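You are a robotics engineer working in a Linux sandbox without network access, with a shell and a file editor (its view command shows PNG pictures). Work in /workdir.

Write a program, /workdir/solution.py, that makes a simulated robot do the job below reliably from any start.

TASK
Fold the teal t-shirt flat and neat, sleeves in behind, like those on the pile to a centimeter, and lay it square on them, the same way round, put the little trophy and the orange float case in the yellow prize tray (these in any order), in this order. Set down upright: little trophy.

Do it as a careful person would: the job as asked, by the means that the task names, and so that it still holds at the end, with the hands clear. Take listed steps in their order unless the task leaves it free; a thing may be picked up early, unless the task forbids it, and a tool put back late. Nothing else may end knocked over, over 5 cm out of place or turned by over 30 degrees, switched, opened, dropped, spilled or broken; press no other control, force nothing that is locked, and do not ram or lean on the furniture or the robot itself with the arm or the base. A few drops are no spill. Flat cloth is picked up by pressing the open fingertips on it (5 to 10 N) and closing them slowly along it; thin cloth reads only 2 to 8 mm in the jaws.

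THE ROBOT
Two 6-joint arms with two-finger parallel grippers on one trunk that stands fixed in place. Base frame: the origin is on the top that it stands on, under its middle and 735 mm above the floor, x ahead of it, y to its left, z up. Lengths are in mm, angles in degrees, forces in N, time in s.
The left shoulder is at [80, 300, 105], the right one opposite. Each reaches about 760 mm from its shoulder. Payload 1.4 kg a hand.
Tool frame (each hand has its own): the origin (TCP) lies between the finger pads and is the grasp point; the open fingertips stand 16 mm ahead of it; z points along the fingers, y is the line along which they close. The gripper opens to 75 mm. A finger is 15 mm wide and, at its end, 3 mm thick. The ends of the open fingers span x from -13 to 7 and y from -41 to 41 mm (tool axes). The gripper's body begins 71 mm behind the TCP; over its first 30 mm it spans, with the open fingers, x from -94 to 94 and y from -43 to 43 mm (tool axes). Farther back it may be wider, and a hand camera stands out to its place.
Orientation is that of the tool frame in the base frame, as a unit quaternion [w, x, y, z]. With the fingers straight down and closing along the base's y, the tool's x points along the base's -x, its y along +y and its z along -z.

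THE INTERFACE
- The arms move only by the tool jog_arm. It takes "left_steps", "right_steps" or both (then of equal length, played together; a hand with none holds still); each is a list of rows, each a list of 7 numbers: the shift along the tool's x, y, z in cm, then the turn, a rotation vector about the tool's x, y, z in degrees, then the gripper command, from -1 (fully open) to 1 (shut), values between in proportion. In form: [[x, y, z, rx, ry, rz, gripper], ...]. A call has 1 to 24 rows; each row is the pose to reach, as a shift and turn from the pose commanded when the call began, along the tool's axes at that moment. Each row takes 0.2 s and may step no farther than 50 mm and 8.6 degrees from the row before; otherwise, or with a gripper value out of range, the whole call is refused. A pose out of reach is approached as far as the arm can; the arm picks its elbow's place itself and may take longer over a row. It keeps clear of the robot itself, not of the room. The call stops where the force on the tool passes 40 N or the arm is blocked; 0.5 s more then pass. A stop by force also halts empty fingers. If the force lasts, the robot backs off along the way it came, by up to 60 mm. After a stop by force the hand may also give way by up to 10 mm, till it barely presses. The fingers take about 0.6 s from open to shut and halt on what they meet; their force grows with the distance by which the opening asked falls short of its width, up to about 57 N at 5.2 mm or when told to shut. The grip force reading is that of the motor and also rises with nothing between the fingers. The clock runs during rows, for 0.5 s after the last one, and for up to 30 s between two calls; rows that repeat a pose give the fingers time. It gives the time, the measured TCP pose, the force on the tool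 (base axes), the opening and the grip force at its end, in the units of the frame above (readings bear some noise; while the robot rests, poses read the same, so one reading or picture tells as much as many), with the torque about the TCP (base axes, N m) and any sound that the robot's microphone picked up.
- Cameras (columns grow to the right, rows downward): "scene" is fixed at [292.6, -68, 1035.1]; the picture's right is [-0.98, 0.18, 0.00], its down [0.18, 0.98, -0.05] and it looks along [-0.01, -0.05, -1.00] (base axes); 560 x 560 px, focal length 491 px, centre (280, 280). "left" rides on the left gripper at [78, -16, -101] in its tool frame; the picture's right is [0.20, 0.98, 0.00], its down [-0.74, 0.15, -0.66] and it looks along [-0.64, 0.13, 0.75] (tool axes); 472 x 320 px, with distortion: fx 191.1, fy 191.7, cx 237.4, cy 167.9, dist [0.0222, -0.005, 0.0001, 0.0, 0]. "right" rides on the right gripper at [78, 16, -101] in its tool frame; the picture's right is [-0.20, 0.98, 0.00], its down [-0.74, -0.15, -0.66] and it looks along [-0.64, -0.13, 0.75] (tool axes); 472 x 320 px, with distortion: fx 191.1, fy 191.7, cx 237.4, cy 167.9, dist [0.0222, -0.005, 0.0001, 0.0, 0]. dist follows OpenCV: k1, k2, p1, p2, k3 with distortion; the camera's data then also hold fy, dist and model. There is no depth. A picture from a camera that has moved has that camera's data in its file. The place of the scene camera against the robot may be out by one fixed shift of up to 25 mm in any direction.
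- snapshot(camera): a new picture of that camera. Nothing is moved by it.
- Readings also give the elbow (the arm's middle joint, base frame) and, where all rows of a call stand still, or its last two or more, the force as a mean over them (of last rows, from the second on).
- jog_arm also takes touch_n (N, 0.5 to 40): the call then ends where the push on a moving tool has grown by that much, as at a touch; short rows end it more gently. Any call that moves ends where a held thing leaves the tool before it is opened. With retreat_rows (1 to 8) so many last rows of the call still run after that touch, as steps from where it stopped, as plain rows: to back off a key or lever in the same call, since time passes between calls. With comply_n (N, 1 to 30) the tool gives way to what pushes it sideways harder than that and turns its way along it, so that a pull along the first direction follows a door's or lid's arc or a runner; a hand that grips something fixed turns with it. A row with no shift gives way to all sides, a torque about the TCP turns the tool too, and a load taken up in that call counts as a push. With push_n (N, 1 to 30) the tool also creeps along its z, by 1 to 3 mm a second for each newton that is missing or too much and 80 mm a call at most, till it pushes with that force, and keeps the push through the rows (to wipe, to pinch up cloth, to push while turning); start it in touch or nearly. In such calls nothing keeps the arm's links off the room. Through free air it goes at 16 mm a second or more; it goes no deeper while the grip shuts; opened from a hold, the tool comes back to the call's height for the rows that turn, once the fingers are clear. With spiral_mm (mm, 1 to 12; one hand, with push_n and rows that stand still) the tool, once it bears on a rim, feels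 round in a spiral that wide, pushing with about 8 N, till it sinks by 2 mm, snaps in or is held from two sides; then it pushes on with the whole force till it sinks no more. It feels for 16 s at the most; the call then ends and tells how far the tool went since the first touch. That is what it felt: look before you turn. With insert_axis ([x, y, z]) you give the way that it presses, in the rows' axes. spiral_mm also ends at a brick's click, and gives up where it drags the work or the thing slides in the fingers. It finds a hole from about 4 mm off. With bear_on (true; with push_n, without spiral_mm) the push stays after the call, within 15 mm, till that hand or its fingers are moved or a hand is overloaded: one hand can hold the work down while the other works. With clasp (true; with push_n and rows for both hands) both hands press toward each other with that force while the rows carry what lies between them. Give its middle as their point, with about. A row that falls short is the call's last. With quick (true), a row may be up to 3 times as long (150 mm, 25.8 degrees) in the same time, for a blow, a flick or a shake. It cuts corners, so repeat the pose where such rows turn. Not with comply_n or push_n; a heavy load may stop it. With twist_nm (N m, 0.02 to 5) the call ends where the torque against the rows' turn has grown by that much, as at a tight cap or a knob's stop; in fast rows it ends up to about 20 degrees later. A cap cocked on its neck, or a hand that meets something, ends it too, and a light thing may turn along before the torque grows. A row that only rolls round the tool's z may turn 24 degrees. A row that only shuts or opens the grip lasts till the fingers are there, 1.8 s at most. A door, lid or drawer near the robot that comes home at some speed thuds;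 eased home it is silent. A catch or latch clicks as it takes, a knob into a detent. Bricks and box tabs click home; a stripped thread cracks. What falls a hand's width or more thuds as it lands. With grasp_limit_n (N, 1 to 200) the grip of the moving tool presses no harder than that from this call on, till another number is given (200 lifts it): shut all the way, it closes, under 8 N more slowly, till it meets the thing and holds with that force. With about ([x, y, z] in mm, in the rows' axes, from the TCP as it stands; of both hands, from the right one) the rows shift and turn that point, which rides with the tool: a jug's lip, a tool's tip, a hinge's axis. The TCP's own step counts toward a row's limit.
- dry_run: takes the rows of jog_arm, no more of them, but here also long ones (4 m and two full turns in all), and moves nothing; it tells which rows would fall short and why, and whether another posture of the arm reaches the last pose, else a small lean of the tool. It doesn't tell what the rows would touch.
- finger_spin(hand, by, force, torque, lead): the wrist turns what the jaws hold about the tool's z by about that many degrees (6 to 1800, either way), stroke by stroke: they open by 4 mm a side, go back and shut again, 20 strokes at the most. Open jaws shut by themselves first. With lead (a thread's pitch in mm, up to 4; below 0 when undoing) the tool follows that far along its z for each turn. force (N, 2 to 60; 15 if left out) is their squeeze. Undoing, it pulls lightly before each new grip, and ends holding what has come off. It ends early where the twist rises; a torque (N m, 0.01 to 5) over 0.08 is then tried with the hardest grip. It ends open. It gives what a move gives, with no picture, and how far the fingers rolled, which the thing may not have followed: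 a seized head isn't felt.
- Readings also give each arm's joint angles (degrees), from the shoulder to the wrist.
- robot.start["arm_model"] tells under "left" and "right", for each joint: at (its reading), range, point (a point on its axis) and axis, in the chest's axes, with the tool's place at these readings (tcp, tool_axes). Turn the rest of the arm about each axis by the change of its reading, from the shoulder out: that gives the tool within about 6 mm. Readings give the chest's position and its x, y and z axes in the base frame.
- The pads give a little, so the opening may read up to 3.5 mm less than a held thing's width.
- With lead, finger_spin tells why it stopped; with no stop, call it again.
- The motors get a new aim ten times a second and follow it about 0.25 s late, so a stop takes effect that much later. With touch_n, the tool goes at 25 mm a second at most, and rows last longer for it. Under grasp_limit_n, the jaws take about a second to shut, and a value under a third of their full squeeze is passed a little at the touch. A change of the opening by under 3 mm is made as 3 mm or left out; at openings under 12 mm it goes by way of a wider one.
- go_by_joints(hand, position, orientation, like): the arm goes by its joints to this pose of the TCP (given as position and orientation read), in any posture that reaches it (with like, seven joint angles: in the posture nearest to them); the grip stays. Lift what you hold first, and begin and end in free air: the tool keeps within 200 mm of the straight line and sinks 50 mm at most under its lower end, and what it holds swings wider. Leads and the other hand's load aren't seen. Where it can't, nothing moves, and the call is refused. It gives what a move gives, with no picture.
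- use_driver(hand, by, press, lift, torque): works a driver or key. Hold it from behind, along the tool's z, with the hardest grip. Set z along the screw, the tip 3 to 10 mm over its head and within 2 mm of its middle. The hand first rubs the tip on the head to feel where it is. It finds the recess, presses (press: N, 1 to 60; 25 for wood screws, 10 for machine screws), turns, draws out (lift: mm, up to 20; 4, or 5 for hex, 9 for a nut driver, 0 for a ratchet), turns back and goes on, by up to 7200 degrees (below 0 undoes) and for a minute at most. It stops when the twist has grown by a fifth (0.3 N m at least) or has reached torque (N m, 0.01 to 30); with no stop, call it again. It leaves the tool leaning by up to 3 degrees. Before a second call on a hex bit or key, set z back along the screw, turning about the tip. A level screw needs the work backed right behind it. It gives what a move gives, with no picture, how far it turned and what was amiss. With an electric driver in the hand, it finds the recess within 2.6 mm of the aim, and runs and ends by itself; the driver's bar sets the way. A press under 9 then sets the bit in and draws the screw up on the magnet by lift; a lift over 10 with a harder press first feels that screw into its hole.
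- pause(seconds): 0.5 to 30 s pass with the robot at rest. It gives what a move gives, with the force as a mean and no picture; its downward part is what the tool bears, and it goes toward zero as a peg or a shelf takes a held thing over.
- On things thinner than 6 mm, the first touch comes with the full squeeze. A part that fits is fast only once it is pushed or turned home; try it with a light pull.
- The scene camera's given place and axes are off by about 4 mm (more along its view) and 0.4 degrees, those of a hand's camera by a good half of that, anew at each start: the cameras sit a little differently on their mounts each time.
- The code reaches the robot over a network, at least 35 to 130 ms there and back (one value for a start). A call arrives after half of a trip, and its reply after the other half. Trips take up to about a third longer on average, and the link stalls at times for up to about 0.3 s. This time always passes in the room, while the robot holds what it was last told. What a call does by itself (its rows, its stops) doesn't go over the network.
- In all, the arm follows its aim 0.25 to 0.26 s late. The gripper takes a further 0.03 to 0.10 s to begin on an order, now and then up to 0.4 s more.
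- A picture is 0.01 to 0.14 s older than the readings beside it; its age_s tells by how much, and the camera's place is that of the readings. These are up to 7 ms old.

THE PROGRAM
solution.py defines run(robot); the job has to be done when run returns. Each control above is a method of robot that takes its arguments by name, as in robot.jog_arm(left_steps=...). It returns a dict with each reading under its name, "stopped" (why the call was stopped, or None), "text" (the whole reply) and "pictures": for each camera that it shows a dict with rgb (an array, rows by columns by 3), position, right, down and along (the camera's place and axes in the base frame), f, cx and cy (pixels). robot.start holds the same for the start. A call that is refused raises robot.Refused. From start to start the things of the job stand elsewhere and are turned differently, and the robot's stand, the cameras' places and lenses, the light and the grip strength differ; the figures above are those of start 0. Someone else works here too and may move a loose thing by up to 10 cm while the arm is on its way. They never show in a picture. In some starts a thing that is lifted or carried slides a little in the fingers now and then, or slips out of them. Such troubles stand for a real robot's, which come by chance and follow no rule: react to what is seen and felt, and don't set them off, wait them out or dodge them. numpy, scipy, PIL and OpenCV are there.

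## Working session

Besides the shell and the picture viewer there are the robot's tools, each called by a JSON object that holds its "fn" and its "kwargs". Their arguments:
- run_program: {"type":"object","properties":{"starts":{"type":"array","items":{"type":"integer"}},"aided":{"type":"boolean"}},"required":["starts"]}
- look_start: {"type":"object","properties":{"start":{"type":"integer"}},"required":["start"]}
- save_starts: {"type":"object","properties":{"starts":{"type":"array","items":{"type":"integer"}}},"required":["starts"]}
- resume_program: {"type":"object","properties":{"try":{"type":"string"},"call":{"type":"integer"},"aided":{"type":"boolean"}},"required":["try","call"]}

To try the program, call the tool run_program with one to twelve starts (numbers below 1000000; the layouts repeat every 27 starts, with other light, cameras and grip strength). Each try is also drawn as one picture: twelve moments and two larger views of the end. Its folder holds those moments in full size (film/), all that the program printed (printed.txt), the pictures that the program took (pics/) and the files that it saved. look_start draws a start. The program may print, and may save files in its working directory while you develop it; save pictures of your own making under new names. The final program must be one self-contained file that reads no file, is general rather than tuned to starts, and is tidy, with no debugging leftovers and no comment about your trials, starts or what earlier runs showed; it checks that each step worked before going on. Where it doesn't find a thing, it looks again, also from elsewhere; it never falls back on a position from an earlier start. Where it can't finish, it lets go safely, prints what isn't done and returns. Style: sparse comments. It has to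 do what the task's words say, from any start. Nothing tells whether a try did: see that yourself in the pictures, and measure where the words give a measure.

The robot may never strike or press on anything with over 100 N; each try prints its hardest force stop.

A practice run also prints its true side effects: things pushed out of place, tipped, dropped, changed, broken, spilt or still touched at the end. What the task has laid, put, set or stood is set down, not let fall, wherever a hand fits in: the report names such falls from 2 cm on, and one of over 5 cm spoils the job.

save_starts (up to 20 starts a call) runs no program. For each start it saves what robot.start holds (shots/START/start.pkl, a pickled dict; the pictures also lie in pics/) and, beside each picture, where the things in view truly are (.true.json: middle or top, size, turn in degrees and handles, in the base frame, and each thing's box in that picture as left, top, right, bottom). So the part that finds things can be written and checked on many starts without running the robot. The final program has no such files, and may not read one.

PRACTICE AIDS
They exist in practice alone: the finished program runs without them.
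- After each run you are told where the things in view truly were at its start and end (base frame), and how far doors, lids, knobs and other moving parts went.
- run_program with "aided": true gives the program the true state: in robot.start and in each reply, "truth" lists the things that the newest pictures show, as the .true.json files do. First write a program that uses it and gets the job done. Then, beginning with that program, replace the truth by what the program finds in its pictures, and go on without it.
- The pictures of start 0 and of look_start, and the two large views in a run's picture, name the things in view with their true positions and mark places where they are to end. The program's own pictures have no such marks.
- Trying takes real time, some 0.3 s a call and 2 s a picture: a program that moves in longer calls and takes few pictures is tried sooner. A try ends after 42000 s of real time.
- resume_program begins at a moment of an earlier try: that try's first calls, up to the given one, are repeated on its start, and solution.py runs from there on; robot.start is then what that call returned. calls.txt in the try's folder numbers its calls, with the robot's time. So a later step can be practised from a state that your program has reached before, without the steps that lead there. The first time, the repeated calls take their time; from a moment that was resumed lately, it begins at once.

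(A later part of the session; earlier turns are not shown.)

{"fn": "run_program", "kwargs": {"starts": [0,6,7,9,12,14,15,16,20,21,22,24], "aided": true}}

```text
start 0: the program ran to its end; ended at 381 s after 354 calls; force stops 0; side effects: none; picture: runs/045_start0/film.png
truly, at the start (base frame, mm): teal t-shirt middle [355.0, 32.0, 2.0], its own corners (two of the hem, then the upper outer ends) [[582.0, 204.0, 2.0], [590.0, -129.0, 2.0], [246.0, -223.0, 3.0], [234.0, 281.0, 3.0]], the middle of its top edge [152.0, 27.0, 2.0], 100% lying open; little trophy middle [573.0, -215.0, 26.0], turned 122.0 degrees; derby tray top [319.0, -295.0, 4.0], turned 68.0 degrees; orange float case middle [505.0, -306.0, 11.0], turned 144.0 degrees; folded teal t-shirt middle [414.0, 431.0, 31.0], turned 97.0 degrees; folded teal t-shirt middle [414.0, 424.0, 10.0], turned 94.0 degrees; yellow prize tray middle [319.0, -295.0, 14.0], turned 68.0 degrees; spoon case middle [392.0, 607.0, 8.0], turned 82.0 degrees; jig case middle [482.0, 610.0, 8.0], turned 96.0 degrees; flat box left side middle [399.0, 691.0, 2.0], turned to 0.0 degrees (shut 90.0, open 0.0); flat box left front ear middle [495.0, 691.0, 2.0], turned to -0.0 degrees (shut 90.0, open 0.0)
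truly, at the end (base frame, mm): teal t-shirt middle [428.0, 424.0, 54.0], its own corners (two of the hem, then the upper outer ends) [[336.0, 376.0, 51.0], [340.0, 442.0, 58.0], [393.0, 390.0, 57.0], [422.0, 420.0, 46.0]], the middle of its top edge [320.0, 419.0, 44.0], 29% lying open; little trophy middle [292.0, -284.0, 30.0], turned 68.0 degrees; derby tray top [319.0, -295.0, 4.0], turned 68.0 degrees; orange float case middle [341.0, -303.0, 15.0], turned 158.0 degrees; folded teal t-shirt middle [414.0, 431.0, 31.0], turned 97.0 degrees; yellow prize tray middle [319.0, -295.0, 14.0], turned 68.0 degrees; folded teal t-shirt middle [414.0, 424.0, 10.0], turned 94.0 degrees; jig case middle [482.0, 610.0, 8.0], turned 96.0 degrees
truly, parts that move: flat box left side turns from 90 (shut) to 0 (open) degrees: 0 at the start, 0 to 0 on the way, 0 at the end; flat box left front ear turns from 90 (shut) to 0 (open) degrees: -0 at the start, -0 to -0 on the way, -0 at the end; flat box lid turns from 90 (shut) to 0 (open) degrees: -0 at the start, -0 to -0 on the way, -0 at the end; flat box lid flap turns from 90 (shut) to 0 (open) degrees: 0 at the start, 0 to 0 on the way, 0 at the end; flat box left back ear turns from 90 (shut) to 0 (open) degrees: 0 at the start, 0 to 0 on the way, 0 at the end; flat box left lid wing turns from 90 (shut) to 0 (open) degrees: 0 at the start, 0 to 0 on the way, 0 at the end; flat box back wall turns from 90 (shut) to 0 (open) degrees: -0 at the start, -0 to -0 on the way, -0 at the end; flat box front wall turns from 90 (shut) to 0 (open) degrees: -0 at the start, -0 to -0 on the way, -0 at the end

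start 6: the program ran to its end; ended at 387 s after 377 calls; force stops 0; side effects: none; picture: runs/045_start6/film.png
truly, at the start (base frame, mm): teal t-shirt middle [356.0, -110.0, 2.0], its own corners (two of the hem, then the upper outer ends) [[587.0, 57.0, 2.0], [587.0, -276.0, 2.0], [241.0, -362.0, 3.0], [241.0, 142.0, 3.0]], the middle of its top edge [153.0, -110.0, 2.0], 100% lying open; little trophy middle [559.0, -314.0, 26.0], turned -123.0 degrees; derby tray top [349.0, -459.0, 4.0], turned 40.0 degrees; orange float case middle [453.0, -336.0, 11.0], turned -160.0 degrees; folded teal t-shirt middle [430.0, 260.0, 31.0], turned 88.0 degrees; folded teal t-shirt middle [432.0, 259.0, 10.0], turned 85.0 degrees; spoon case middle [392.0, 457.0, 8.0], turned 82.0 degrees; jig case middle [482.0, 460.0, 8.0], turned 96.0 degrees; sinker tin middle [302.0, 455.0, 8.0], turned 90.0 degrees; yellow prize tray middle [349.0, -459.0, 14.0], turned 40.0 degrees; flat box left side middle [399.0, 541.0, 2.0], turned to 0.0 degrees (shut 90.0, open 0.0); flat box left back ear middle [305.0, 541.0, 2.0], turned to 0.0 degrees (shut 90.0, open 0.0); flat box left front ear middle [495.0, 541.0, 2.0], turned to -0.0 degrees (shut 90.0, open 0.0); flat box left lid wing middle [213.0, 551.0, 2.0], turned to 0.0 degrees (shut 90.0, open 0.0); flat box middle [399.0, 655.0, 2.0], turned 90.0 degrees; flat box front wall middle [493.0, 655.0, 2.0], turned to -0.0 degrees (shut 90.0, open 0.0)
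truly, at the end (base frame, mm): teal t-shirt middle [437.0, 251.0, 52.0], its own corners (two of the hem, then the upper outer ends) [[338.0, 209.0, 51.0], [354.0, 281.0, 57.0], [412.0, 224.0, 46.0], [395.0, 283.0, 57.0]], the middle of its top edge [331.0, 273.0, 45.0], 29% lying open; little trophy middle [559.0, -314.0, 26.0], turned -123.0 degrees; derby tray top [349.0, -459.0, 4.0], turned 40.0 degrees; orange float case middle [369.0, -479.0, 15.0], turned 130.0 degrees; flat box left lid wing middle [213.0, 551.0, 2.0], turned to 0.0 degrees (shut 90.0, open 0.0); sinker tin middle [302.0, 455.0, 8.0], turned 90.0 degrees; flat box left back ear middle [305.0, 541.0, 2.0], turned to 0.0 degrees (shut 90.0, open 0.0); yellow prize tray middle [349.0, -459.0, 14.0], turned 40.0 degrees; flat box lid middle [215.0, 655.0, 2.0], turned to -0.0 degrees (shut 90.0, open 0.0); spoon case middle [392.0, 457.0, 8.0], turned 82.0 degrees; flat box left side middle [399.0, 541.0, 2.0], turned to 0.0 degrees (shut 90.0, open 0.0); jig case middle [482.0, 460.0, 8.0], turned 96.0 degrees; folded teal t-shirt middle [430.0, 260.0, 31.0], turned 88.0 degrees
truly, parts that move: flat box left side turns from 90 (shut) to 0 (open) degrees: 0 at the start, 0 to 0 on the way, 0 at the end; flat box left back ear turns from 90 (shut) to 0 (open) degrees: 0 at the start, 0 to 0 on the way, 0 at the end; flat box left front ear turns from 90 (shut) to 0 (open) degrees: -0 at the start, -0 to -0 on the way, -0 at the end; flat box left lid wing turns from 90 (shut) to 0 (open) degrees: 0 at the start, 0 to 0 on the way, 0 at the end; flat box front wall turns from 90 (shut) to 0 (open) degrees: -0 at the start, -0 to -0 on the way, -0 at the end; flat box lid turns from 90 (shut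) to 0 (open) degrees: -0 at the start, -0 to -0 on the way, -0 at the end; flat box back wall turns from 90 (shut) to 0 (open) degrees: -0 at the start, -0 to -0 on the way, -0 at the end; flat box right lid wing turns from 90 (shut) to 0 (open) degrees: 0 at the start, 0 to 0 on the way, 0 at the end
Not done, the prize tray: not seen standing in the tray: little trophy

start 7: the program ran to its end; ended at 382 s after 353 calls; force stops 0; side effects: none; picture: runs/045_start7/film.png
truly, at the start (base frame, mm): teal t-shirt middle [406.0, -60.0, 2.0], its own corners (two of the hem, then the upper outer ends) [[637.0, 107.0, 2.0], [637.0, -226.0, 2.0], [291.0, -312.0, 3.0], [291.0, 192.0, 3.0]], the middle of its top edge [203.0, -60.0, 2.0], 100% lying open; little trophy middle [521.0, -291.0, 26.0], turned 59.0 degrees; derby tray top [376.0, -390.0, 4.0], turned 80.0 degrees; orange float case middle [518.0, -419.0, 11.0], turned 113.0 degrees; folded teal t-shirt middle [482.0, 328.0, 31.0], turned 68.0 degrees; folded teal t-shirt middle [484.0, 319.0, 10.0], turned 65.0 degrees; sinker tin middle [352.0, 505.0, 8.0], turned 90.0 degrees; spoon case middle [442.0, 507.0, 8.0], turned 82.0 degrees; jig case middle [532.0, 510.0, 8.0], turned 96.0 degrees; yellow prize tray middle [376.0, -390.0, 14.0], turned 80.0 degrees; flat box left back ear middle [355.0, 591.0, 2.0], turned to 0.0 degrees (shut 90.0, open 0.0); flat box left side middle [449.0, 591.0, 2.0], turned to 0.0 degrees (shut 90.0, open 0.0); flat box left front ear middle [545.0, 591.0, 2.0], turned to -0.0 degrees (shut 90.0, open 0.0); flat box middle [449.0, 705.0, 2.0], turned 90.0 degrees; flat box front wall middle [543.0, 705.0, 2.0], turned to -0.0 degrees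 (shut 90.0, open 0.0)
truly, at the end (base frame, mm): teal t-shirt middle [489.0, 317.0, 53.0], its own corners (two of the hem, then the upper outer ends) [[398.0, 305.0, 50.0], [412.0, 376.0, 55.0], [473.0, 299.0, 47.0], [464.0, 363.0, 61.0]], the middle of its top edge [386.0, 360.0, 43.0], 30% lying open; little trophy middle [410.0, -396.0, 30.0], turned 80.0 degrees; derby tray top [376.0, -390.0, 4.0], turned 80.0 degrees; orange float case middle [349.0, -384.0, 15.0], turned 170.0 degrees; yellow prize tray middle [376.0, -390.0, 14.0], turned 80.0 degrees; folded teal t-shirt middle [482.0, 328.0, 31.0], turned 68.0 degrees; folded teal t-shirt middle [484.0, 319.0, 10.0], turned 65.0 degrees
truly, parts that move: flat box left back ear turns from 90 (shut) to 0 (open) degrees: 0 at the start, 0 to 0 on the way, 0 at the end; flat box left side turns from 90 (shut) to 0 (open) degrees: 0 at the start, 0 to 0 on the way, 0 at the end; flat box left front ear turns from 90 (shut) to 0 (open) degrees: -0 at the start, -0 to -0 on the way, -0 at the end; flat box front wall turns from 90 (shut) to 0 (open) degrees: -0 at the start, -0 to -0 on the way, -0 at the end; flat box left lid wing turns from 90 (shut) to 0 (open) degrees: 0 at the start, 0 to 0 on the way, 0 at the end; flat box lid flap turns from 90 (shut) to 0 (open) degrees: 0 at the start, 0 to 0 on the way, 0 at the end; flat box lid turns from 90 (shut) to 0 (open) degrees: -0 at the start, -0 to -0 on the way, -0 at the end; flat box back wall turns from 90 (shut) to 0 (open) degrees: -0 at the start, -0 to -0 on the way, -0 at the end

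start 9: the program ran to its end; ended at 311 s after 297 calls; force stops 0; side effects: none; picture: runs/045_start9/film.png
truly, at the start (base frame, mm): teal t-shirt middle [373.0, 33.0, 2.0], its own corners (two of the hem, then the upper outer ends) [[604.0, 200.0, 2.0], [605.0, -133.0, 2.0], [259.0, -220.0, 3.0], [257.0, 285.0, 3.0]], the middle of its top edge [170.0, 32.0, 2.0], 100% lying open; little trophy middle [473.0, -248.0, 26.0], turned 82.0 degrees; derby tray top [273.0, -283.0, 4.0], turned 84.0 degrees; orange float case middle [562.0, -311.0, 11.0], turned 149.0 degrees; folded teal t-shirt middle [442.0, 454.0, 31.0], turned 97.0 degrees; folded teal t-shirt middle [442.0, 446.0, 10.0], turned 95.0 degrees; yellow prize tray middle [273.0, -283.0, 14.0], turned 84.0 degrees; spoon case middle [442.0, 607.0, 8.0], turned 82.0 degrees; jig case middle [532.0, 610.0, 8.0], turned 96.0 degrees; flat box left side middle [449.0, 691.0, 2.0], turned to 0.0 degrees (shut 90.0, open 0.0); flat box left front ear middle [545.0, 691.0, 2.0], turned to -0.0 degrees (shut 90.0, open 0.0)
truly, at the end (base frame, mm): teal t-shirt middle [459.0, 445.0, 54.0], its own corners (two of the hem, then the upper outer ends) [[376.0, 406.0, 52.0], [378.0, 467.0, 54.0], [430.0, 404.0, 62.0], [448.0, 455.0, 47.0]], the middle of its top edge [351.0, 433.0, 43.0], 28% lying open; little trophy middle [260.0, -263.0, 30.0], turned 84.0 degrees; derby tray top [273.0, -284.0, 4.0], turned 84.0 degrees; orange float case middle [302.0, -288.0, 15.0], turned 159.0 degrees; yellow prize tray middle [273.0, -284.0, 14.0], turned 84.0 degrees; folded teal t-shirt middle [442.0, 454.0, 31.0], turned 97.0 degrees; folded teal t-shirt middle [442.0, 446.0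, 10.0], turned 95.0 degrees; jig case middle [532.0, 610.0, 8.0], turned 96.0 degrees
truly, parts that move: flat box left side turns from 90 (shut) to 0 (open) degrees: 0 at the start, 0 to 0 on the way, 0 at the end; flat box left front ear turns from 90 (shut) to 0 (open) degrees: -0 at the start, -0 to -0 on the way, -0 at the end; flat box left lid wing turns from 90 (shut) to 0 (open) degrees: 0 at the start, 0 to 0 on the way, 0 at the end; flat box left back ear turns from 90 (shut) to 0 (open) degrees: 0 at the start, 0 to 0 on the way, 0 at the end; flat box lid turns from 90 (shut) to 0 (open) degrees: -0 at the start, -0 to -0 on the way, -0 at the end; flat box back wall turns from 90 (shut) to 0 (open) degrees: -0 at the start, -0 to -0 on the way, -0 at the end; flat box lid flap turns from 90 (shut) to 0 (open) degrees: 0 at the start, 0 to 0 on the way, 0 at the end; flat box front wall turns from 90 (shut) to 0 (open) degrees: -0 at the start, -0 to -0 on the way, -0 at the end

start 12: the program ran to its end; ended at 357 s after 345 calls; force stops 0; side effects: none; picture: runs/045_start12/film.png
truly, at the start (base frame, mm): teal t-shirt middle [344.0, -117.0, 2.0], its own corners (two of the hem, then the upper outer ends) [[572.0, 54.0, 2.0], [579.0, -279.0, 2.0], [234.0, -372.0, 3.0], [224.0, 133.0, 3.0]], the middle of its top edge [141.0, -121.0, 2.0], 100% lying open; little trophy middle [511.0, -324.0, 26.0], turned -59.0 degrees; derby tray top [312.0, -472.0, 4.0], turned 95.0 degrees; orange float case middle [525.0, -456.0, 11.0], turned 95.0 degrees; folded teal t-shirt middle [352.0, 287.0, 31.0], turned 96.0 degrees; folded teal t-shirt middle [352.0, 280.0, 10.0], turned 94.0 degrees; spoon case middle [392.0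, 457.0, 8.0], turned 82.0 degrees; sinker tin middle [302.0, 455.0, 8.0], turned 90.0 degrees; jig case middle [482.0, 460.0, 8.0], turned 96.0 degrees; yellow prize tray middle [312.0, -472.0, 14.0], turned 95.0 degrees; flat box left side middle [399.0, 541.0, 2.0], turned to 0.0 degrees (shut 90.0, open 0.0); flat box left back ear middle [305.0, 541.0, 2.0], turned to 0.0 degrees (shut 90.0, open 0.0); flat box left front ear middle [495.0, 541.0, 2.0], turned to -0.0 degrees (shut 90.0, open 0.0); flat box middle [399.0, 655.0, 2.0], turned 90.0 degrees; flat box front wall middle [493.0, 655.0, 2.0], turned to -0.0 degrees (shut 90.0, open 0.0); flat box wall top middle [519.0, 655.0, 2.0], turned to -0.0 degrees (shut 90.0, open 0.0)
truly, at the end (base frame, mm): teal t-shirt middle [355.0, 276.0, 53.0], its own corners (two of the hem, then the upper outer ends) [[264.0, 231.0, 53.0], [271.0, 304.0, 55.0], [347.0, 263.0, 46.0], [292.0, 283.0, 55.0]], the middle of its top edge [240.0, 275.0, 43.0], 29% lying open; little trophy middle [351.0, -470.0, 30.0], turned -85.0 degrees; derby tray top [312.0, -472.0, 4.0], turned 95.0 degrees; orange float case middle [310.0, -474.0, 15.0], turned 94.0 degrees; yellow prize tray middle [312.0, -472.0, 14.0], turned 95.0 degrees; folded teal t-shirt middle [352.0, 287.0, 31.0], turned 96.0 degrees; jig case middle [482.0, 460.0, 8.0], turned 96.0 degrees
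truly, parts that move: flat box left side turns from 90 (shut) to 0 (open) degrees: 0 at the start, 0 to 0 on the way, 0 at the end; flat box left back ear turns from 90 (shut) to 0 (open) degrees: 0 at the start, 0 to 0 on the way, 0 at the end; flat box left front ear turns from 90 (shut) to 0 (open) degrees: -0 at the start, -0 to -0 on the way, -0 at the end; flat box front wall turns from 90 (shut) to 0 (open) degrees: -0 at the start, -0 to -0 on the way, -0 at the end; flat box wall top turns from 90 (shut) to 0 (open) degrees: -0 at the start, -0 to -0 on the way, -0 at the end; flat box left lid wing turns from 90 (shut) to 0 (open) degrees: 0 at the start, 0 to 0 on the way, 0 at the end; flat box lid turns from 90 (shut) to 0 (open) degrees: -0 at the start, -0 to -0 on the way, -0 at the end; flat box back wall turns from 90 (shut) to 0 (open) degrees: -0 at the start, -0 to -0 on the way, -0 at the end

start 14: the program ran to its end; ended at 331 s after 307 calls; force stops 0; side effects: none; picture: runs/045_start14/film.png
truly, at the start (base frame, mm): teal t-shirt middle [382.0, -64.0, 2.0], its own corners (two of the hem, then the upper outer ends) [[615.0, 101.0, 2.0], [612.0, -232.0, 2.0], [265.0, -315.0, 3.0], [269.0, 189.0, 3.0]], the middle of its top edge [179.0, -62.0, 2.0], 100% lying open; little trophy middle [369.0, -313.0, 26.0], turned -45.0 degrees; derby tray top [239.0, -419.0, 4.0], turned 85.0 degrees; orange float case middle [508.0, -315.0, 11.0], turned -89.0 degrees; folded teal t-shirt middle [345.0, 338.0, 31.0], turned 94.0 degrees; folded teal t-shirt middle [344.0, 333.0, 10.0], turned 92.0 degrees; yellow prize tray middle [239.0, -419.0, 14.0], turned 85.0 degrees; spoon case middle [392.0, 507.0, 8.0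], turned 82.0 degrees; sinker tin middle [302.0, 505.0, 8.0], turned 90.0 degrees; jig case middle [482.0, 510.0, 8.0], turned 96.0 degrees; flat box left side middle [399.0, 591.0, 2.0], turned to 0.0 degrees (shut 90.0, open 0.0); flat box left front ear middle [495.0, 591.0, 2.0], turned to -0.0 degrees (shut 90.0, open 0.0); flat box middle [399.0, 705.0, 2.0], turned 90.0 degrees; flat box front wall middle [493.0, 705.0, 2.0], turned to -0.0 degrees (shut 90.0, open 0.0); flat box wall top middle [519.0, 705.0, 2.0], turned to -0.0 degrees (shut 90.0, open 0.0); flat box inner wall middle [544.0, 705.0, 2.0], turned to 0.0 degrees (shut 90.0, open 0.0)
truly, at the end (base frame, mm): teal t-shirt middle [353.0, 326.0, 52.0], its own corners (two of the hem, then the upper outer ends) [[264.0, 269.0, 52.0], [263.0, 330.0, 57.0], [346.0, 320.0, 47.0], [305.0, 329.0, 58.0]], the middle of its top edge [251.0, 331.0, 43.0], 29% lying open; little trophy middle [270.0, -420.0, 30.0], turned -6.0 degrees; derby tray top [239.0, -420.0, 4.0], turned 84.0 degrees; orange float case middle [215.0, -414.0, 15.0], turned -5.0 degrees; yellow prize tray middle [239.0, -420.0, 14.0], turned 84.0 degrees; sinker tin middle [302.0, 505.0, 8.0], turned 90.0 degrees; folded teal t-shirt middle [345.0, 339.0, 31.0], turned 94.0 degrees; folded teal t-shirt middle [344.0, 333.0, 10.0], turned 92.0 degrees; box leaflet middle [3.0, 705.0, 133.0], turned 90.0 degrees; jig case middle [482.0, 510.0, 8.0], turned 96.0 degrees
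truly, parts that move: flat box left side turns from 90 (shut) to 0 (open) degrees: 0 at the start, 0 to 0 on the way, 0 at the end; flat box left front ear turns from 90 (shut) to 0 (open) degrees: -0 at the start, -0 to -0 on the way, -0 at the end; flat box front wall turns from 90 (shut) to 0 (open) degrees: -0 at the start, -0 to -0 on the way, -0 at the end; flat box wall top turns from 90 (shut) to 0 (open) degrees: -0 at the start, -0 to -0 on the way, -0 at the end; flat box inner wall turns from 90 (shut) to 0 (open) degrees: 0 at the start, 0 to 0 on the way, 0 at the end; flat box left lid wing turns from 90 (shut) to 0 (open) degrees: 0 at the start, 0 to 0 on the way, 0 at the end; flat box left back ear turns from 90 (shut) to 0 (open) degrees: 0 at the start, 0 to 0 on the way, 0 at the end; flat box lid turns from 90 (shut) to 0 (open) degrees: -0 at the start, -0 to -0 on the way, -0 at the end

start 15: the program ran to its end; ended at 316 s after 297 calls; force stops 0; side effects: none; picture: runs/045_start15/film.png
truly, at the start (base frame, mm): teal t-shirt middle [314.0, -121.0, 2.0], its own corners (two of the hem, then the upper outer ends) [[545.0, 46.0, 2.0], [546.0, -287.0, 2.0], [200.0, -373.0, 4.0], [199.0, 131.0, 3.0]], the middle of its top edge [111.0, -121.0, 2.0], 100% lying open; little trophy middle [478.0, -362.0, 26.0], turned 72.0 degrees; derby tray top [196.0, -431.0, 4.0], turned 87.0 degrees; orange float case middle [377.0, -485.0, 11.0], turned -107.0 degrees; folded teal t-shirt middle [396.0, 266.0, 31.0], turned 106.0 degrees; folded teal t-shirt middle [397.0, 258.0, 10.0], turned 104.0 degrees; jig case middle [432.0, 460.0, 8.0], turned 96.0 degrees; spoon case middle [342.0, 457.0, 8.0], turned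 82.0 degrees; yellow prize tray middle [196.0, -431.0, 14.0], turned 87.0 degrees; flat box left side middle [349.0, 541.0, 2.0], turned to 0.0 degrees (shut 90.0, open 0.0); flat box left front ear middle [445.0, 541.0, 2.0], turned to -0.0 degrees (shut 90.0, open 0.0); flat box front wall middle [443.0, 655.0, 2.0], turned to -0.0 degrees (shut 90.0, open 0.0); flat box middle [349.0, 655.0, 2.0], turned 90.0 degrees; flat box wall top middle [469.0, 655.0, 2.0], turned to -0.0 degrees (shut 90.0, open 0.0); flat box inner wall middle [494.0, 655.0, 2.0], turned to 0.0 degrees (shut 90.0, open 0.0)
truly, at the end (base frame, mm): teal t-shirt middle [403.0, 259.0, 54.0], its own corners (two of the hem, then the upper outer ends) [[321.0, 189.0, 52.0], [307.0, 269.0, 57.0], [393.0, 244.0, 46.0], [354.0, 276.0, 64.0]], the middle of its top edge [300.0, 255.0, 45.0], 29% lying open; little trophy middle [227.0, -432.0, 30.0], turned 85.0 degrees; derby tray top [196.0, -431.0, 4.0], turned 87.0 degrees; orange float case middle [179.0, -426.0, 15.0], turned -93.0 degrees; yellow prize tray middle [196.0, -431.0, 14.0], turned 87.0 degrees; folded teal t-shirt middle [396.0, 266.0, 31.0], turned 106.0 degrees
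truly, parts that move: flat box left side turns from 90 (shut) to 0 (open) degrees: 0 at the start, 0 to 0 on the way, 0 at the end; flat box left front ear turns from 90 (shut) to 0 (open) degrees: -0 at the start, -0 to -0 on the way, -0 at the end; flat box front wall turns from 90 (shut) to 0 (open) degrees: -0 at the start, -0 to -0 on the way, -0 at the end; flat box wall top turns from 90 (shut) to 0 (open) degrees: -0 at the start, -0 to -0 on the way, -0 at the end; flat box inner wall turns from 90 (shut) to 0 (open) degrees: 0 at the start, 0 to 0 on the way, 0 at the end; flat box left lid wing turns from 90 (shut) to 0 (open) degrees: 0 at the start, 0 to 0 on the way, 0 at the end; flat box left back ear turns from 90 (shut) to 0 (open) degrees: 0 at the start, 0 to 0 on the way, 0 at the end; flat box lid turns from 90 (shut) to 0 (open) degrees: -0 at the start, -0 to -0 on the way, -0 at the end

start 16: the program ran to its end; ended at 329 s after 318 calls; force stops 0; side effects: none; picture: runs/045_start16/film.png
truly, at the start (base frame, mm): teal t-shirt middle [356.0, -60.0, 2.0], its own corners (two of the hem, then the upper outer ends) [[587.0, 107.0, 2.0], [587.0, -226.0, 2.0], [241.0, -312.0, 3.0], [241.0, 192.0, 3.0]], the middle of its top edge [153.0, -60.0, 2.0], 100% lying open; little trophy middle [422.0, -282.0, 26.0], turned 106.0 degrees; derby tray top [270.0, -409.0, 4.0], turned 95.0 degrees; orange float case middle [503.0, -276.0, 11.0], turned 30.0 degrees; folded teal t-shirt middle [287.0, 323.0, 31.0], turned 89.0 degrees; folded teal t-shirt middle [289.0, 322.0, 10.0], turned 86.0 degrees; yellow prize tray middle [270.0, -409.0, 14.0], turned 95.0 degrees; spoon case middle [392.0, 507.0, 8.0],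 turned 82.0 degrees; sinker tin middle [302.0, 505.0, 8.0], turned 90.0 degrees; jig case middle [482.0, 510.0, 8.0], turned 96.0 degrees; flat box left side middle [399.0, 591.0, 2.0], turned to 0.0 degrees (shut 90.0, open 0.0); flat box left front ear middle [495.0, 591.0, 2.0], turned to -0.0 degrees (shut 90.0, open 0.0); flat box middle [399.0, 705.0, 2.0], turned 90.0 degrees; flat box front wall middle [493.0, 705.0, 2.0], turned to -0.0 degrees (shut 90.0, open 0.0); flat box wall top middle [519.0, 705.0, 2.0], turned to -0.0 degrees (shut 90.0, open 0.0); flat box inner wall middle [544.0, 705.0, 2.0], turned to 0.0 degrees (shut 90.0, open 0.0)
truly, at the end (base frame, mm): teal t-shirt middle [289.0, 310.0, 50.0], its own corners (two of the hem, then the upper outer ends) [[191.0, 261.0, 54.0], [203.0, 344.0, 52.0], [271.0, 289.0, 46.0], [251.0, 310.0, 56.0]], the middle of its top edge [178.0, 327.0, 44.0], 29% lying open; little trophy middle [309.0, -404.0, 30.0], turned 95.0 degrees; derby tray top [270.0, -410.0, 4.0], turned 95.0 degrees; orange float case middle [245.0, -409.0, 15.0], turned 5.0 degrees; yellow prize tray middle [270.0, -410.0, 14.0], turned 95.0 degrees; folded teal t-shirt middle [288.0, 339.0, 31.0], turned 84.0 degrees; jig case middle [482.0, 510.0, 8.0], turned 96.0 degrees
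truly, parts that move: flat box left side turns from 90 (shut) to 0 (open) degrees: 0 at the start, 0 to 0 on the way, 0 at the end; flat box left front ear turns from 90 (shut) to 0 (open) degrees: -0 at the start, -0 to -0 on the way, -0 at the end; flat box front wall turns from 90 (shut) to 0 (open) degrees: -0 at the start, -0 to -0 on the way, -0 at the end; flat box wall top turns from 90 (shut) to 0 (open) degrees: -0 at the start, -0 to -0 on the way, -0 at the end; flat box inner wall turns from 90 (shut) to 0 (open) degrees: 0 at the start, 0 to 0 on the way, 0 at the end; flat box left lid wing turns from 90 (shut) to 0 (open) degrees: 0 at the start, 0 to 0 on the way, 0 at the end; flat box left back ear turns from 90 (shut) to 0 (open) degrees: 0 at the start, 0 to 0 on the way, 0 at the end; flat box lid flap turns from 90 (shut) to 0 (open) degrees: 0 at the start, 0 to 0 on the way, 0 at the end

start 20: the program ran to its end; ended at 337 s after 303 calls; force stops 0; side effects: none; picture: runs/045_start20/film.png
truly, at the start (base frame, mm): teal t-shirt middle [369.0, 33.0, 2.0], its own corners (two of the hem, then the upper outer ends) [[597.0, 205.0, 2.0], [604.0, -128.0, 2.0], [260.0, -222.0, 3.0], [248.0, 283.0, 3.0]], the middle of its top edge [166.0, 28.0, 2.0], 100% lying open; little trophy middle [464.0, -251.0, 26.0], turned 54.0 degrees; derby tray top [350.0, -281.0, 4.0], turned 88.0 degrees; orange float case middle [537.0, -281.0, 11.0], turned -127.0 degrees; yellow prize tray middle [350.0, -281.0, 14.0], turned 88.0 degrees; folded teal t-shirt middle [514.0, 445.0, 31.0], turned 88.0 degrees; folded teal t-shirt middle [515.0, 444.0, 10.0], turned 85.0 degrees; spoon case middle [442.0, 607.0, 8.0],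 turned 82.0 degrees; jig case middle [532.0, 610.0, 8.0], turned 96.0 degrees; flat box left side middle [449.0, 691.0, 2.0], turned to 0.0 degrees (shut 90.0, open 0.0); flat box left front ear middle [545.0, 691.0, 2.0], turned to -0.0 degrees (shut 90.0, open 0.0)
truly, at the end (base frame, mm): teal t-shirt middle [525.0, 434.0, 53.0], its own corners (two of the hem, then the upper outer ends) [[432.0, 389.0, 51.0], [456.0, 471.0, 52.0], [489.0, 402.0, 59.0], [522.0, 420.0, 47.0]], the middle of its top edge [413.0, 442.0, 43.0], 30% lying open; little trophy middle [390.0, -281.0, 30.0], turned 88.0 degrees; derby tray top [350.0, -281.0, 4.0], turned 88.0 degrees; orange float case middle [333.0, -281.0, 15.0], turned 178.0 degrees; yellow prize tray middle [350.0, -281.0, 14.0], turned 88.0 degrees
truly, parts that move: flat box left side turns from 90 (shut) to 0 (open) degrees: 0 at the start, 0 to 0 on the way, 0 at the end; flat box left front ear turns from 90 (shut) to 0 (open) degrees: -0 at the start, -0 to -0 on the way, -0 at the end; flat box left lid wing turns from 90 (shut) to 0 (open) degrees: 0 at the start, 0 to 0 on the way, 0 at the end; flat box left back ear turns from 90 (shut) to 0 (open) degrees: 0 at the start, 0 to 0 on the way, 0 at the end; flat box lid turns from 90 (shut) to 0 (open) degrees: -0 at the start, -0 to -0 on the way, -0 at the end; flat box back wall turns from 90 (shut) to 0 (open) degrees: -0 at the start, -0 to -0 on the way, -0 at the end; flat box lid flap turns from 90 (shut) to 0 (open) degrees: 0 at the start, 0 to 0 on the way, 0 at the end; flat box front wall turns from 90 (shut) to 0 (open) degrees: -0 at the start, -0 to -0 on the way, -0 at the end

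start 21: the program ran to its end; ended at 377 s after 361 calls; force stops 0; side effects: none; picture: runs/045_start21/film.png
truly, at the start (base frame, mm): teal t-shirt middle [356.0, 40.0, 2.0], its own corners (two of the hem, then the upper outer ends) [[587.0, 207.0, 2.0], [587.0, -126.0, 2.0], [241.0, -212.0, 3.0], [241.0, 292.0, 3.0]], the middle of its top edge [153.0, 40.0, 2.0], 100% lying open; little trophy middle [449.0, -319.0, 26.0], turned 80.0 degrees; derby tray top [274.0, -295.0, 4.0], turned 70.0 degrees; orange float case middle [452.0, -225.0, 11.0], turned 92.0 degrees; folded teal t-shirt middle [431.0, 411.0, 31.0], turned 106.0 degrees; folded teal t-shirt middle [433.0, 402.0, 10.0], turned 103.0 degrees; yellow prize tray middle [274.0, -295.0, 14.0], turned 70.0 degrees; spoon case middle [392.0, 607.0, 8.0], turned 82.0 degrees; jig case middle [482.0, 610.0, 8.0], turned 96.0 degrees; flat box left side middle [399.0, 691.0, 2.0], turned to 0.0 degrees (shut 90.0, open 0.0); flat box left front ear middle [495.0, 691.0, 2.0], turned to -0.0 degrees (shut 90.0, open 0.0)
truly, at the end (base frame, mm): teal t-shirt middle [439.0, 399.0, 51.0], its own corners (two of the hem, then the upper outer ends) [[349.0, 345.0, 52.0], [350.0, 409.0, 58.0], [415.0, 362.0, 60.0], [438.0, 407.0, 52.0]], the middle of its top edge [332.0, 382.0, 49.0], 28% lying open; little trophy middle [308.0, -307.0, 30.0], turned 68.0 degrees; derby tray top [274.0, -295.0, 4.0], turned 70.0 degrees; orange float case middle [264.0, -291.0, 15.0], turned 70.0 degrees; yellow prize tray middle [274.0, -295.0, 14.0], turned 70.0 degrees; folded teal t-shirt middle [429.0, 420.0, 31.0], turned 103.0 degrees; folded teal t-shirt middle [432.0, 404.0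, 10.0], turned 102.0 degrees
truly, parts that move: flat box left side turns from 90 (shut) to 0 (open) degrees: 0 at the start, 0 to 0 on the way, 0 at the end; flat box left front ear turns from 90 (shut) to 0 (open) degrees: -0 at the start, -0 to -0 on the way, -0 at the end; flat box lid turns from 90 (shut) to 0 (open) degrees: -0 at the start, -0 to -0 on the way, -0 at the end; flat box lid flap turns from 90 (shut) to 0 (open) degrees: 0 at the start, 0 to 0 on the way, 0 at the end; flat box left lid wing turns from 90 (shut) to 0 (open) degrees: 0 at the start, 0 to 0 on the way, 0 at the end; flat box left back ear turns from 90 (shut) to 0 (open) degrees: 0 at the start, 0 to 0 on the way, 0 at the end; flat box back wall turns from 90 (shut) to 0 (open) degrees: -0 at the start, -0 to -0 on the way, -0 at the end; flat box front wall turns from 90 (shut) to 0 (open) degrees: -0 at the start, -0 to -0 on the way, -0 at the end

start 22: the program ran to its end; ended at 385 s after 358 calls; force stops 0; side effects: none; picture: runs/045_start22/film.png
truly, at the start (base frame, mm): teal t-shirt middle [356.0, -60.0, 2.0], its own corners (two of the hem, then the upper outer ends) [[587.0, 107.0, 2.0], [587.0, -226.0, 2.0], [241.0, -312.0, 3.0], [241.0, 192.0, 3.0]], the middle of its top edge [153.0, -60.0, 2.0], 100% lying open; little trophy middle [410.0, -284.0, 26.0], turned -33.0 degrees; derby tray top [340.0, -401.0, 4.0], turned 94.0 degrees; orange float case middle [563.0, -421.0, 11.0], turned -57.0 degrees; folded teal t-shirt middle [429.0, 322.0, 31.0], turned 96.0 degrees; folded teal t-shirt middle [429.0, 315.0, 10.0], turned 93.0 degrees; spoon case middle [392.0, 507.0, 8.0], turned 82.0 degrees; jig case middle [482.0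, 510.0, 8.0], turned 96.0 degrees; sinker tin middle [302.0, 505.0, 8.0], turned 90.0 degrees; yellow prize tray middle [340.0, -401.0, 14.0], turned 94.0 degrees; flat box left side middle [399.0, 591.0, 2.0], turned to 0.0 degrees (shut 90.0, open 0.0); flat box left front ear middle [495.0, 591.0, 2.0], turned to -0.0 degrees (shut 90.0, open 0.0); flat box middle [399.0, 705.0, 2.0], turned 90.0 degrees; flat box front wall middle [493.0, 705.0, 2.0], turned to -0.0 degrees (shut 90.0, open 0.0); flat box wall top middle [519.0, 705.0, 2.0], turned to -0.0 degrees (shut 90.0, open 0.0); flat box inner wall middle [544.0, 705.0, 2.0], turned to 0.0 degrees (shut 90.0, open 0.0)
truly, at the end (base frame, mm): teal t-shirt middle [439.0, 304.0, 51.0], its own corners (two of the hem, then the upper outer ends) [[359.0, 210.0, 42.0], [344.0, 324.0, 58.0], [440.0, 299.0, 46.0], [387.0, 302.0, 57.0]], the middle of its top edge [333.0, 293.0, 43.0], 28% lying open; little trophy middle [377.0, -397.0, 30.0], turned 3.0 degrees; derby tray top [340.0, -401.0, 4.0], turned 94.0 degrees; orange float case middle [314.0, -401.0, 15.0], turned 4.0 degrees; yellow prize tray middle [340.0, -401.0, 14.0], turned 94.0 degrees; folded teal t-shirt middle [429.0, 322.0, 31.0], turned 96.0 degrees; folded teal t-shirt middle [429.0, 315.0, 10.0], turned 93.0 degrees
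truly, parts that move: flat box left side turns from 90 (shut) to 0 (open) degrees: 0 at the start, 0 to 0 on the way, 0 at the end; flat box left front ear turns from 90 (shut) to 0 (open) degrees: -0 at the start, -0 to -0 on the way, -0 at the end; flat box front wall turns from 90 (shut) to 0 (open) degrees: -0 at the start, -0 to -0 on the way, -0 at the end; flat box wall top turns from 90 (shut) to 0 (open) degrees: -0 at the start, -0 to -0 on the way, -0 at the end; flat box inner wall turns from 90 (shut) to 0 (open) degrees: 0 at the start, 0 to 0 on the way, 0 at the end; flat box left lid wing turns from 90 (shut) to 0 (open) degrees: 0 at the start, 0 to 0 on the way, 0 at the end; flat box lid turns from 90 (shut) to 0 (open) degrees: -0 at the start, -0 to -0 on the way, -0 at the end; flat box lid flap turns from 90 (shut) to 0 (open) degrees: 0 at the start, 0 to 0 on the way, 0 at the end

start 24: the program ran to its end; ended at 327 s after 315 calls; force stops 0; side effects: none; picture: runs/045_start24/film.png
truly, at the start (base frame, mm): teal t-shirt middle [345.0, -10.0, 2.0], its own corners (two of the hem, then the upper outer ends) [[576.0, 157.0, 2.0], [576.0, -176.0, 2.0], [230.0, -262.0, 3.0], [230.0, 242.0, 3.0]], the middle of its top edge [142.0, -10.0, 2.0], 100% lying open; little trophy middle [467.0, -254.0, 26.0], turned 14.0 degrees; derby tray top [292.0, -375.0, 4.0], turned 90.0 degrees; orange float case middle [482.0, -381.0, 11.0], turned 121.0 degrees; folded teal t-shirt middle [367.0, 381.0, 31.0], turned 89.0 degrees; folded teal t-shirt middle [368.0, 379.0, 10.0], turned 86.0 degrees; yellow prize tray middle [292.0, -375.0, 14.0], turned 90.0 degrees; spoon case middle [392.0, 557.0, 8.0], turned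 82.0 degrees; jig case middle [482.0, 560.0, 8.0], turned 96.0 degrees; flat box left side middle [399.0, 641.0, 2.0], turned to 0.0 degrees (shut 90.0, open 0.0); flat box left front ear middle [495.0, 641.0, 2.0], turned to -0.0 degrees (shut 90.0, open 0.0)
truly, at the end (base frame, mm): teal t-shirt middle [380.0, 370.0, 51.0], its own corners (two of the hem, then the upper outer ends) [[293.0, 325.0, 52.0], [298.0, 394.0, 51.0], [372.0, 360.0, 46.0], [310.0, 355.0, 50.0]], the middle of its top edge [270.0, 373.0, 43.0], 31% lying open; little trophy middle [330.0, -374.0, 30.0], turned -1.0 degrees; derby tray top [292.0, -375.0, 4.0], turned 90.0 degrees; orange float case middle [269.0, -371.0, 15.0], turned -180.0 degrees; yellow prize tray middle [292.0, -375.0, 14.0], turned 90.0 degrees; folded teal t-shirt middle [367.0, 381.0, 31.0], turned 89.0 degrees; jig case middle [482.0, 560.0, 8.0], turned 96.0 degrees
truly, parts that move: flat box left side turns from 90 (shut) to 0 (open) degrees: 0 at the start, 0 to 0 on the way, 0 at the end; flat box left front ear turns from 90 (shut) to 0 (open) degrees: -0 at the start, -0 to -0 on the way, -0 at the end; flat box left lid wing turns from 90 (shut) to 0 (open) degrees: 0 at the start, 0 to 0 on the way, 0 at the end; flat box lid turns from 90 (shut) to 0 (open) degrees: -0 at the start, -0 to -0 on the way, -0 at the end; flat box lid flap turns from 90 (shut) to 0 (open) degrees: 0 at the start, 0 to 0 on the way, 0 at the end; flat box left back ear turns from 90 (shut) to 0 (open) degrees: 0 at the start, 0 to 0 on the way, 0 at the end; flat box back wall turns from 90 (shut) to 0 (open) degrees: -0 at the start, -0 to -0 on the way, -0 at the end; flat box right lid wing turns from 90 (shut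) to 0 (open) degrees: 0 at the start, 0 to 0 on the way, 0 at the end
```

```bash
cd /workdir; for s in 0 6 7 9 12 14 15 16 20 21 22 24; do echo "== $s"; grep -hE '^\[[0-9]+\] (packet|edge gap|CORN (laid|before)|FAILED|trouble)' runs/045_start$s/log.txt | tail -5 | cut -d' ' -f2- | cut -c1-200 | grep -v '^CORN before'; grep -h 'CORN onpile' runs/045_start$s/log.txt | tail -1 | cut -d' ' -f2-; grep -c 'CORN stroke' runs/045_start$s/log.txt; done
```

```text
== 0
packet [437.2 161.5   6.5] [225.7 188.4] 2.856912535268037
edge gap 6.2 z -1.2664017019703042 [-3.2  4.3  2.8]
CORN laid [ -81 -121   57] [115 -85  61] [81 90 65] [-92  70  66] neck [-98. -17.  43.] hem [-80. -48.  51. -75.  14.  58.] top 88.0 pile [-1.3 -1.5] 1
trouble a move was cut short: stopped in row 3 (right hand): the held thing left the tool; the commanded pose is now the measured one
CORN onpile [ -86 -111   63] [116 -88  59] [101  88  59] [-86  77  61] neck [-96.  -4.  44.] hem [-84. -48.  51. -74.  17.  58.] top 77.0 pile [-1.3 -1.5] 1
4
== 6
trouble the little trophy is not where it was
trouble the little trophy is not where it was
trouble the little trophy is not where it was
trouble the little trophy is not where it was
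FAILED Traceback (most recent call last):
CORN onpile [ -89 -109   40] [ 103 -103   58] [111  84  46] [-85  96  48] neck [-100.   10.   45.] hem [-91. -54.  51. -77.  19.  57.] top 73.0 pile [-0.6  1. ] 0
4
== 7
packet [367.1  82.5 -25.3] [225.5 189.2] 2.9618013671089667
packet [370.7  81.5 -21.9] [224.6 190. ] 2.922953451043339
edge gap 6.5 z -2.614368585586517 [0.6 6.  2.2]
CORN laid [ -75 -113   54] [111 -92  52] [82 94 51] [-106   75   55] neck [-102.  -11.   43.] hem [-69. -50.  50. -79.  17.  57.] top 86.0 pile [ 1.2 -1.6] 1
CORN onpile [ -72 -114   32] [116 -91  61] [99 94 46] [-101   82   55] neck [-100.   -9.   43.] hem [-67. -55.  50. -82.  15.  55.] top 79.0 pile [ 1.2 -1.6] 1
5
== 9
packet [356.1 146.2   6.3] [231.  186.7] 0.918342719227675
packet [471.1 183.1   8.2] [227.4 190. ] 2.8662392918377053
edge gap 7.0 z 0 [-2.6  4.5  3.7]
CORN laid [ -86 -115   55] [113 -98  64] [83 88 56] [-86  69  49] neck [-96. -20.  43.] hem [-75. -47.  53. -67.  14.  56.] top 87.0 pile [-0.9 -1.5] 0
CORN onpile [ -84 -107   53] [ 114 -102   61] [101  87  47] [-92  69  44] neck [-94. -12.  43.] hem [-72. -42.  52. -63.  19.  54.] top 74.0 pile [-0.9 -1.5] 0
2
== 12
packet [315.8 -48.5   4.6] [225.8 194.9] 0.9444891391794047
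packet [379.3  15.8   6.2] [225.1 193.4] 3.0012062726176114
edge gap 6.1 z 0 [-0.1  4.   5. ]
CORN laid [-110 -116   48] [  88 -110   46] [96 64 57] [-97  89  46] neck [-115.   -3.   42.] hem [-97. -47.  52. -81.  27.  54.] top 85.0 pile [0.1 0.8] 0
CORN onpile [ -99 -111   55] [  97 -103   49] [108  64  45] [-92  93  42] neck [-113.    1.   43.] hem [-93. -45.  53. -79.  26.  55.] top 72.0 pile [0.1 0.8] 0
6
== 14
packet [318.7  65.4   4. ] [227.2 188. ] 0.8711484593837535
packet [367.4  71.5   5.1] [223.2 191.1] 2.833400891771382
edge gap 6.2 z -1.9085508878750126 [-3.5  4.1  1.5]
CORN laid [ -82 -122   46] [106 -98  51] [87 86 49] [-104   80   46] neck [-95. -11.  43.] hem [-86. -64.  52. -79.   2.  58.] top 80.0 pile [ 0.1 -2. ] 0
CORN onpile [ -84 -117   49] [ 107 -100   49] [96 87 46] [-100   85   47] neck [-94.  -2.  43.] hem [-86. -65.  52. -82.  -4.  57.] top 75.0 pile [ 0.1 -1. ] 0
2
== 15
packet [328.9 -79.5  15.9] [227.2 190.3] 0.9671605927112535
packet [475.5   5.3  16.7] [225.3 188.4] 2.937678008846741
edge gap 7.0 z 0 [-1.7  6.3  3.1]
CORN laid [-108 -109   50] [  90 -108   49] [90 79 67] [-103   85   51] neck [-98.  -0.  44.] hem [-94. -54.  54. -87.  27.  59.] top 81.0 pile [ 0.  -0.7] -1
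CORN onpile [ -96 -106   39] [  92 -108   48] [109  77  52] [-83 103  57] neck [-95.  17.  45.] hem [-94. -53.  52. -84.  28.  57.] top 75.0 pile [ 0.  -0.7] -1
1
== 16
packet [273.   49.6   4.1] [226.1 194.1] 0.8890229191797346
packet [271.6  49.3  -5.1] [226.4 194.4] 2.7520032051282053
edge gap 6.5 z -1.4727912433528338 [0.2 4.4 1.3]
CORN laid [ -88 -113   28] [102 -98  50] [84 89 57] [-106   85   49] neck [-108.   -1.   51.] hem [-93. -66.  54. -83.  19.  55.] top 82.0 pile [-0.1 18.4] -3
CORN onpile [ -87 -114   31] [104 -98  46] [98 88 54] [-99  95  48] neck [-109.    0.   44.] hem [-92. -65.  54. -85.  19.  52.] top 73.0 pile [-0.1 18.4] -3
3
== 20
packet [363.6 159.9  -8.6] [228.5 190.2] 0.9254385964912281
packet [496.6 172.2  -2.6] [227.3 191.7] 2.898481019871603
edge gap 7.3 z -2.254154090141336 [-1.7  8.   0.1]
CORN laid [ -91 -117   52] [111 -98  49] [86 89 62] [-103   73   49] neck [-105.  -14.   43.] hem [-79. -61.  52. -65.  17.  52.] top 84.0 pile [-0.5 -0.9] 1
CORN onpile [ -85 -117   49] [112 -99  46] [106  90  54] [-96  84  45] neck [-101.   -9.   43.] hem [-79. -61.  51. -60.  22.  52.] top 73.0 pile [-0.5 -0.9] 1
2
== 21
packet [357.7 120.2   7.3] [218.1 194. ] 0.8895509558440108
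packet [498.8 145.1  16.5] [219.2 194. ] 2.8612
edge gap 7.2 z 0 [-2.5  6.3  4.1]
CORN laid [-105  -92   68] [  85 -111   60] [89 71 52] [-89  91  43] neck [-105.   -7.   45.] hem [-97. -41.  52. -82.  20.  57.] top 84.0 pile [-0.2  9.2] -2
CORN onpile [-99 -97  14] [  94 -110   58] [97 74 56] [-85  97  43] neck [-104.   -2.   49.] hem [-97. -42.  52. -79.  19.  58.] top 71.0 pile [-0.2  9.2] -2
7
== 22
packet [296.1  44.    0.8] [223.6 190.6] 0.8822347266881029
packet [453.2  48.4   7.2] [222.8 190. ] 2.8302186878727635
edge gap 6.9 z -1.0090597322065982 [-0.9  5.8  2. ]
CORN laid [ -88 -122   15] [  99 -102   63] [78 81 51] [-106   70   49] neck [-108.   -6.   43.] hem [-94. -85.  52. -88.  22.  58.] top 82.0 pile [-1.6  0.1] 0
CORN onpile [ -64 -137    2] [117 -89  61] [79 92 51] [-106   57   52] neck [-100.  -20.   43.] hem [ -82. -105.   42.  -86.   10.   58.] top 74.0 pile [-1.6  0.1] 0
7
== 24
packet [348.4 100.4  -6.6] [225.7 194.4] 0.9311724689875951
packet [353.9 105.2   0. ] [226. 198.] 2.808252032134911
edge gap 7.0 z 0 [-0.6  4.9  5.5]
CORN laid [ -67 -134   34] [121 -85  60] [ 82 101  53] [-104   79   53] neck [-98. -15.  43.] hem [-73. -57.  53. -70.  12.  51.] top 85.0 pile [0.1 4. ] 1
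CORN onpile [ -68 -128   38] [123 -87  60] [104 100  53] [-96  89  50] neck [-97.  -8.  43.] hem [-72. -55.  52. -69.  14.  51.] top 72.0 pile [0.1 4. ] 1
3
```

```bash
cd /workdir; cat dev/pv.py dev/pk.py; ls runs/045_start0/v | tr '\n' ' '; ls runs/045_start0 runs/045_start0/film
```

```text
# pv.py COLS z files : pictures drawn from above in the top pile shirt's frame, with its outline and the shirt's true points
import sys; _a=sys.argv; sys.argv=_a[:1]
exec(open('/workdir/dev/vw.py').read())
ims=[]; res=float(os.environ.get('RES',1.0)); V0=float(os.environ.get('V0',-150))
for f in [f for f in _a[3:] if f.endswith('png')]:
    v=loadv(f); a=pickle.load(open(f[:-4]+'.pkl','rb'))['all']; p=a['folded teal t-shirtTrue']; fr=np.r_[p['centre'][:2],p['yaw']-90]
    im=v.top_view(v.rgb,np.arange(-150,150,res),np.arange(V0,140,res),float(_a[2]),fr)[0][:,:,::-1].copy()
    px=lambda uv:(int(round((uv[1]-V0)/res)),int(round((uv[0]+150)/res)))
    cv2.rectangle(im,px((-114.5,-94.5)),px((114.5,94.5)),(0,0,255),1)
    t=a.get('teal t-shirtFalse')
    for c in t['corners']+[t['neck']]: cv2.circle(im,px(local(fr,v.ground(v.project(np.array(c)),float(_a[2])))),2,(0,255,255),-1)
    ims.append(label(im,f))
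sheet(ims,int(_a[1]))
# strip (own frame) and packet (own frame) side by side
import sys,glob,re; _a=sys.argv; sys.argv=_a[:1]
exec(open('/workdir/dev/vw.py').read())
ims=[]
for s in _a[2:]:
    d=f'/workdir/runs/{_a[1]}_start{s}/'; L=open(d+'log.txt').read().split('\n')
    pics=[];pose=None
    for l in L:
        m=re.match(r'\[\d+\] pic (v/\S+)',l)
        if m: pics.append(d+m.group(1)+'.png')
        m=re.match(r'\[\d+\] packet \[(.*?)\] \[(.*?)\]',l)
        if m: pose=np.array(m.group(1).split(),float); size=m.group(2); last=pics[-4:]
    if pose is None: continue
    for f in last:
        if 'packet' not in f: continue
        v=loadv(f); im=v.top_view(v.rgb,np.arange(-140,140,1.),np.arange(-130,130,1.),12,pose)[0][:,:,::-1].copy()
        cv2.rectangle(im,(130-94,140-114),(130+94,140+114),(0,0,255),1); cv2.putText(im,size,(60,275),0,.42,(0,255,255)); ims.append(label(im,f))
n=len(ims)//4
sheet([ims[i*4+k] for k in range(1,4) for i in range(n)],n)
01_l_first.pkl 01_l_first.png 02_l_first.pkl 02_l_first.png 03_l_packet.pkl 03_l_packet.png 04_l_packet.pkl 04_l_packet.png 05_l_packet.pkl 05_l_packet.png 06_S_survey.pkl 06_S_survey.png 07_S_held.pkl 07_S_held.png 08_l_held.pkl 08_l_held.png 09_r_cuff.pkl 09_r_cuff.png 10_S_flap.pkl 10_S_flap.png 11_l_flap.pkl 11_l_flap.png 12_r_miss.pkl 12_r_miss.png 13_S_held.pkl 13_S_held.png 14_r_held.pkl 14_r_held.png 15_l_cuff.pkl 15_l_cuff.png 16_S_flap.pkl 16_S_flap.png 17_r_flap.pkl 17_r_flap.png 18_S_halfheld.pkl 18_S_halfheld.png 19_S_half.pkl 19_S_half.png 20_S_packet.pkl 20_S_packet.png 21_S_packet.pkl 21_S_packet.png 22_l_packet.pkl 22_l_packet.png 23_l_packet.pkl 23_l_packet.png 24_l_packet.pkl 24_l_packet.png 25_S_packet.pkl 25_S_packet.png 26_l_packet.pkl 26_l_packet.png 27_l_packet.pkl 27_l_packet.png 28_l_packet.pkl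 28_l_packet.png 29_l_packet.pkl 29_l_packet.png 30_l_packet.pkl 30_l_packet.png 31_S_before.pkl 31_S_before.png 32_l_edge.pkl 32_l_edge.png 33_S_edge.pkl 33_S_edge.png 34_l_over.pkl 34_l_over.png 35_l_over.pkl 35_l_over.png 36_l_over.pkl 36_l_over.png 37_S_laid.pkl 37_S_laid.png 38_l_packet.pkl 38_l_packet.png 39_l_packet.pkl 39_l_packet.png 40_S_onpile.pkl 40_S_onpile.png 41_l_packet.pkl 41_l_packet.png 42_l_packet.pkl 42_l_packet.png 43_S_onpile.pkl 43_S_onpile.png 44_l_packet.pkl 44_l_packet.png 45_l_packet.pkl 45_l_packet.png 46_S_onpile.pkl 46_S_onpile.png 47_l_packet.pkl 47_l_packet.png 48_l_packet.pkl 48_l_packet.png 49_S_onpile.pkl 49_S_onpile.png 50_l_packet.pkl 50_l_packet.png 51_l_packet.pkl 51_l_packet.png 52_S_onpile.pkl 52_S_onpile.png 53_l_packet.pkl 53_l_packet.png 54_l_packet.pkl 54_l_packet.png 55_l_packet.pkl 55_l_packet.png 56_S_survey.pkl 56_S_survey.png 57_r_close_case.pkl 57_r_close_case.png 58_r_close_case.pkl 58_r_close_case.png 59_r_tray.pkl 59_r_tray.png 60_r_set.pkl 60_r_set.png 61_S_survey.pkl 61_S_survey.png 62_r_into.pkl 62_r_into.png 63_r_close_trophy.pkl 63_r_close_trophy.png 64_r_close_trophy.pkl 64_r_close_trophy.png 65_S_survey.pkl 65_S_survey.png 66_r_into.pkl 66_r_into.png 67_r_close_trophy.pkl 67_r_close_trophy.png 68_r_close_trophy.pkl 68_r_close_trophy.png 69_r_tray.pkl 69_r_tray.png 70_r_set.pkl 70_r_set.png 71_S_survey.pkl 71_S_survey.png 72_r_into.pkl 72_r_into.png runs/045_start0:
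cal.pkl
calls.txt
film
film.png
joints.txt
log.txt
pics
printed.txt
solution.py
v

runs/045_start0/film:
00_0s.png
01_38s.png
02_72s.png
03_97s.png
04_124s.png
05_167s.png
06_211s.png
07_250s.png
08_288s.png
09_323s.png
10_368s.png
11_381s.png
```

```bash
cd /workdir; cat > dev/fin.sh <<'EOF'
# fin.sh RUN k starts : k-th last l_packet picture in the pile's frame
r=$1; k=$2; shift; shift; fs=""
for s in "$@"; do fs="$fs $(ls runs/${r}_start$s/v/*l_packet.png | sort -V | tail -$k | head -1)"; done; echo $fs
EOF
python3 dev/pv.py 6 52 $(bash dev/fin.sh 045 3 0 6 7 9 12 14) $(bash dev/fin.sh 045 1 0 6 7 9 12 14) $(bash dev/fin.sh 045 3 15 16 20 21 22 24) $(bash dev/fin.sh 045 1 15 16 20 21 22 24)
```

```text
(no output)
```

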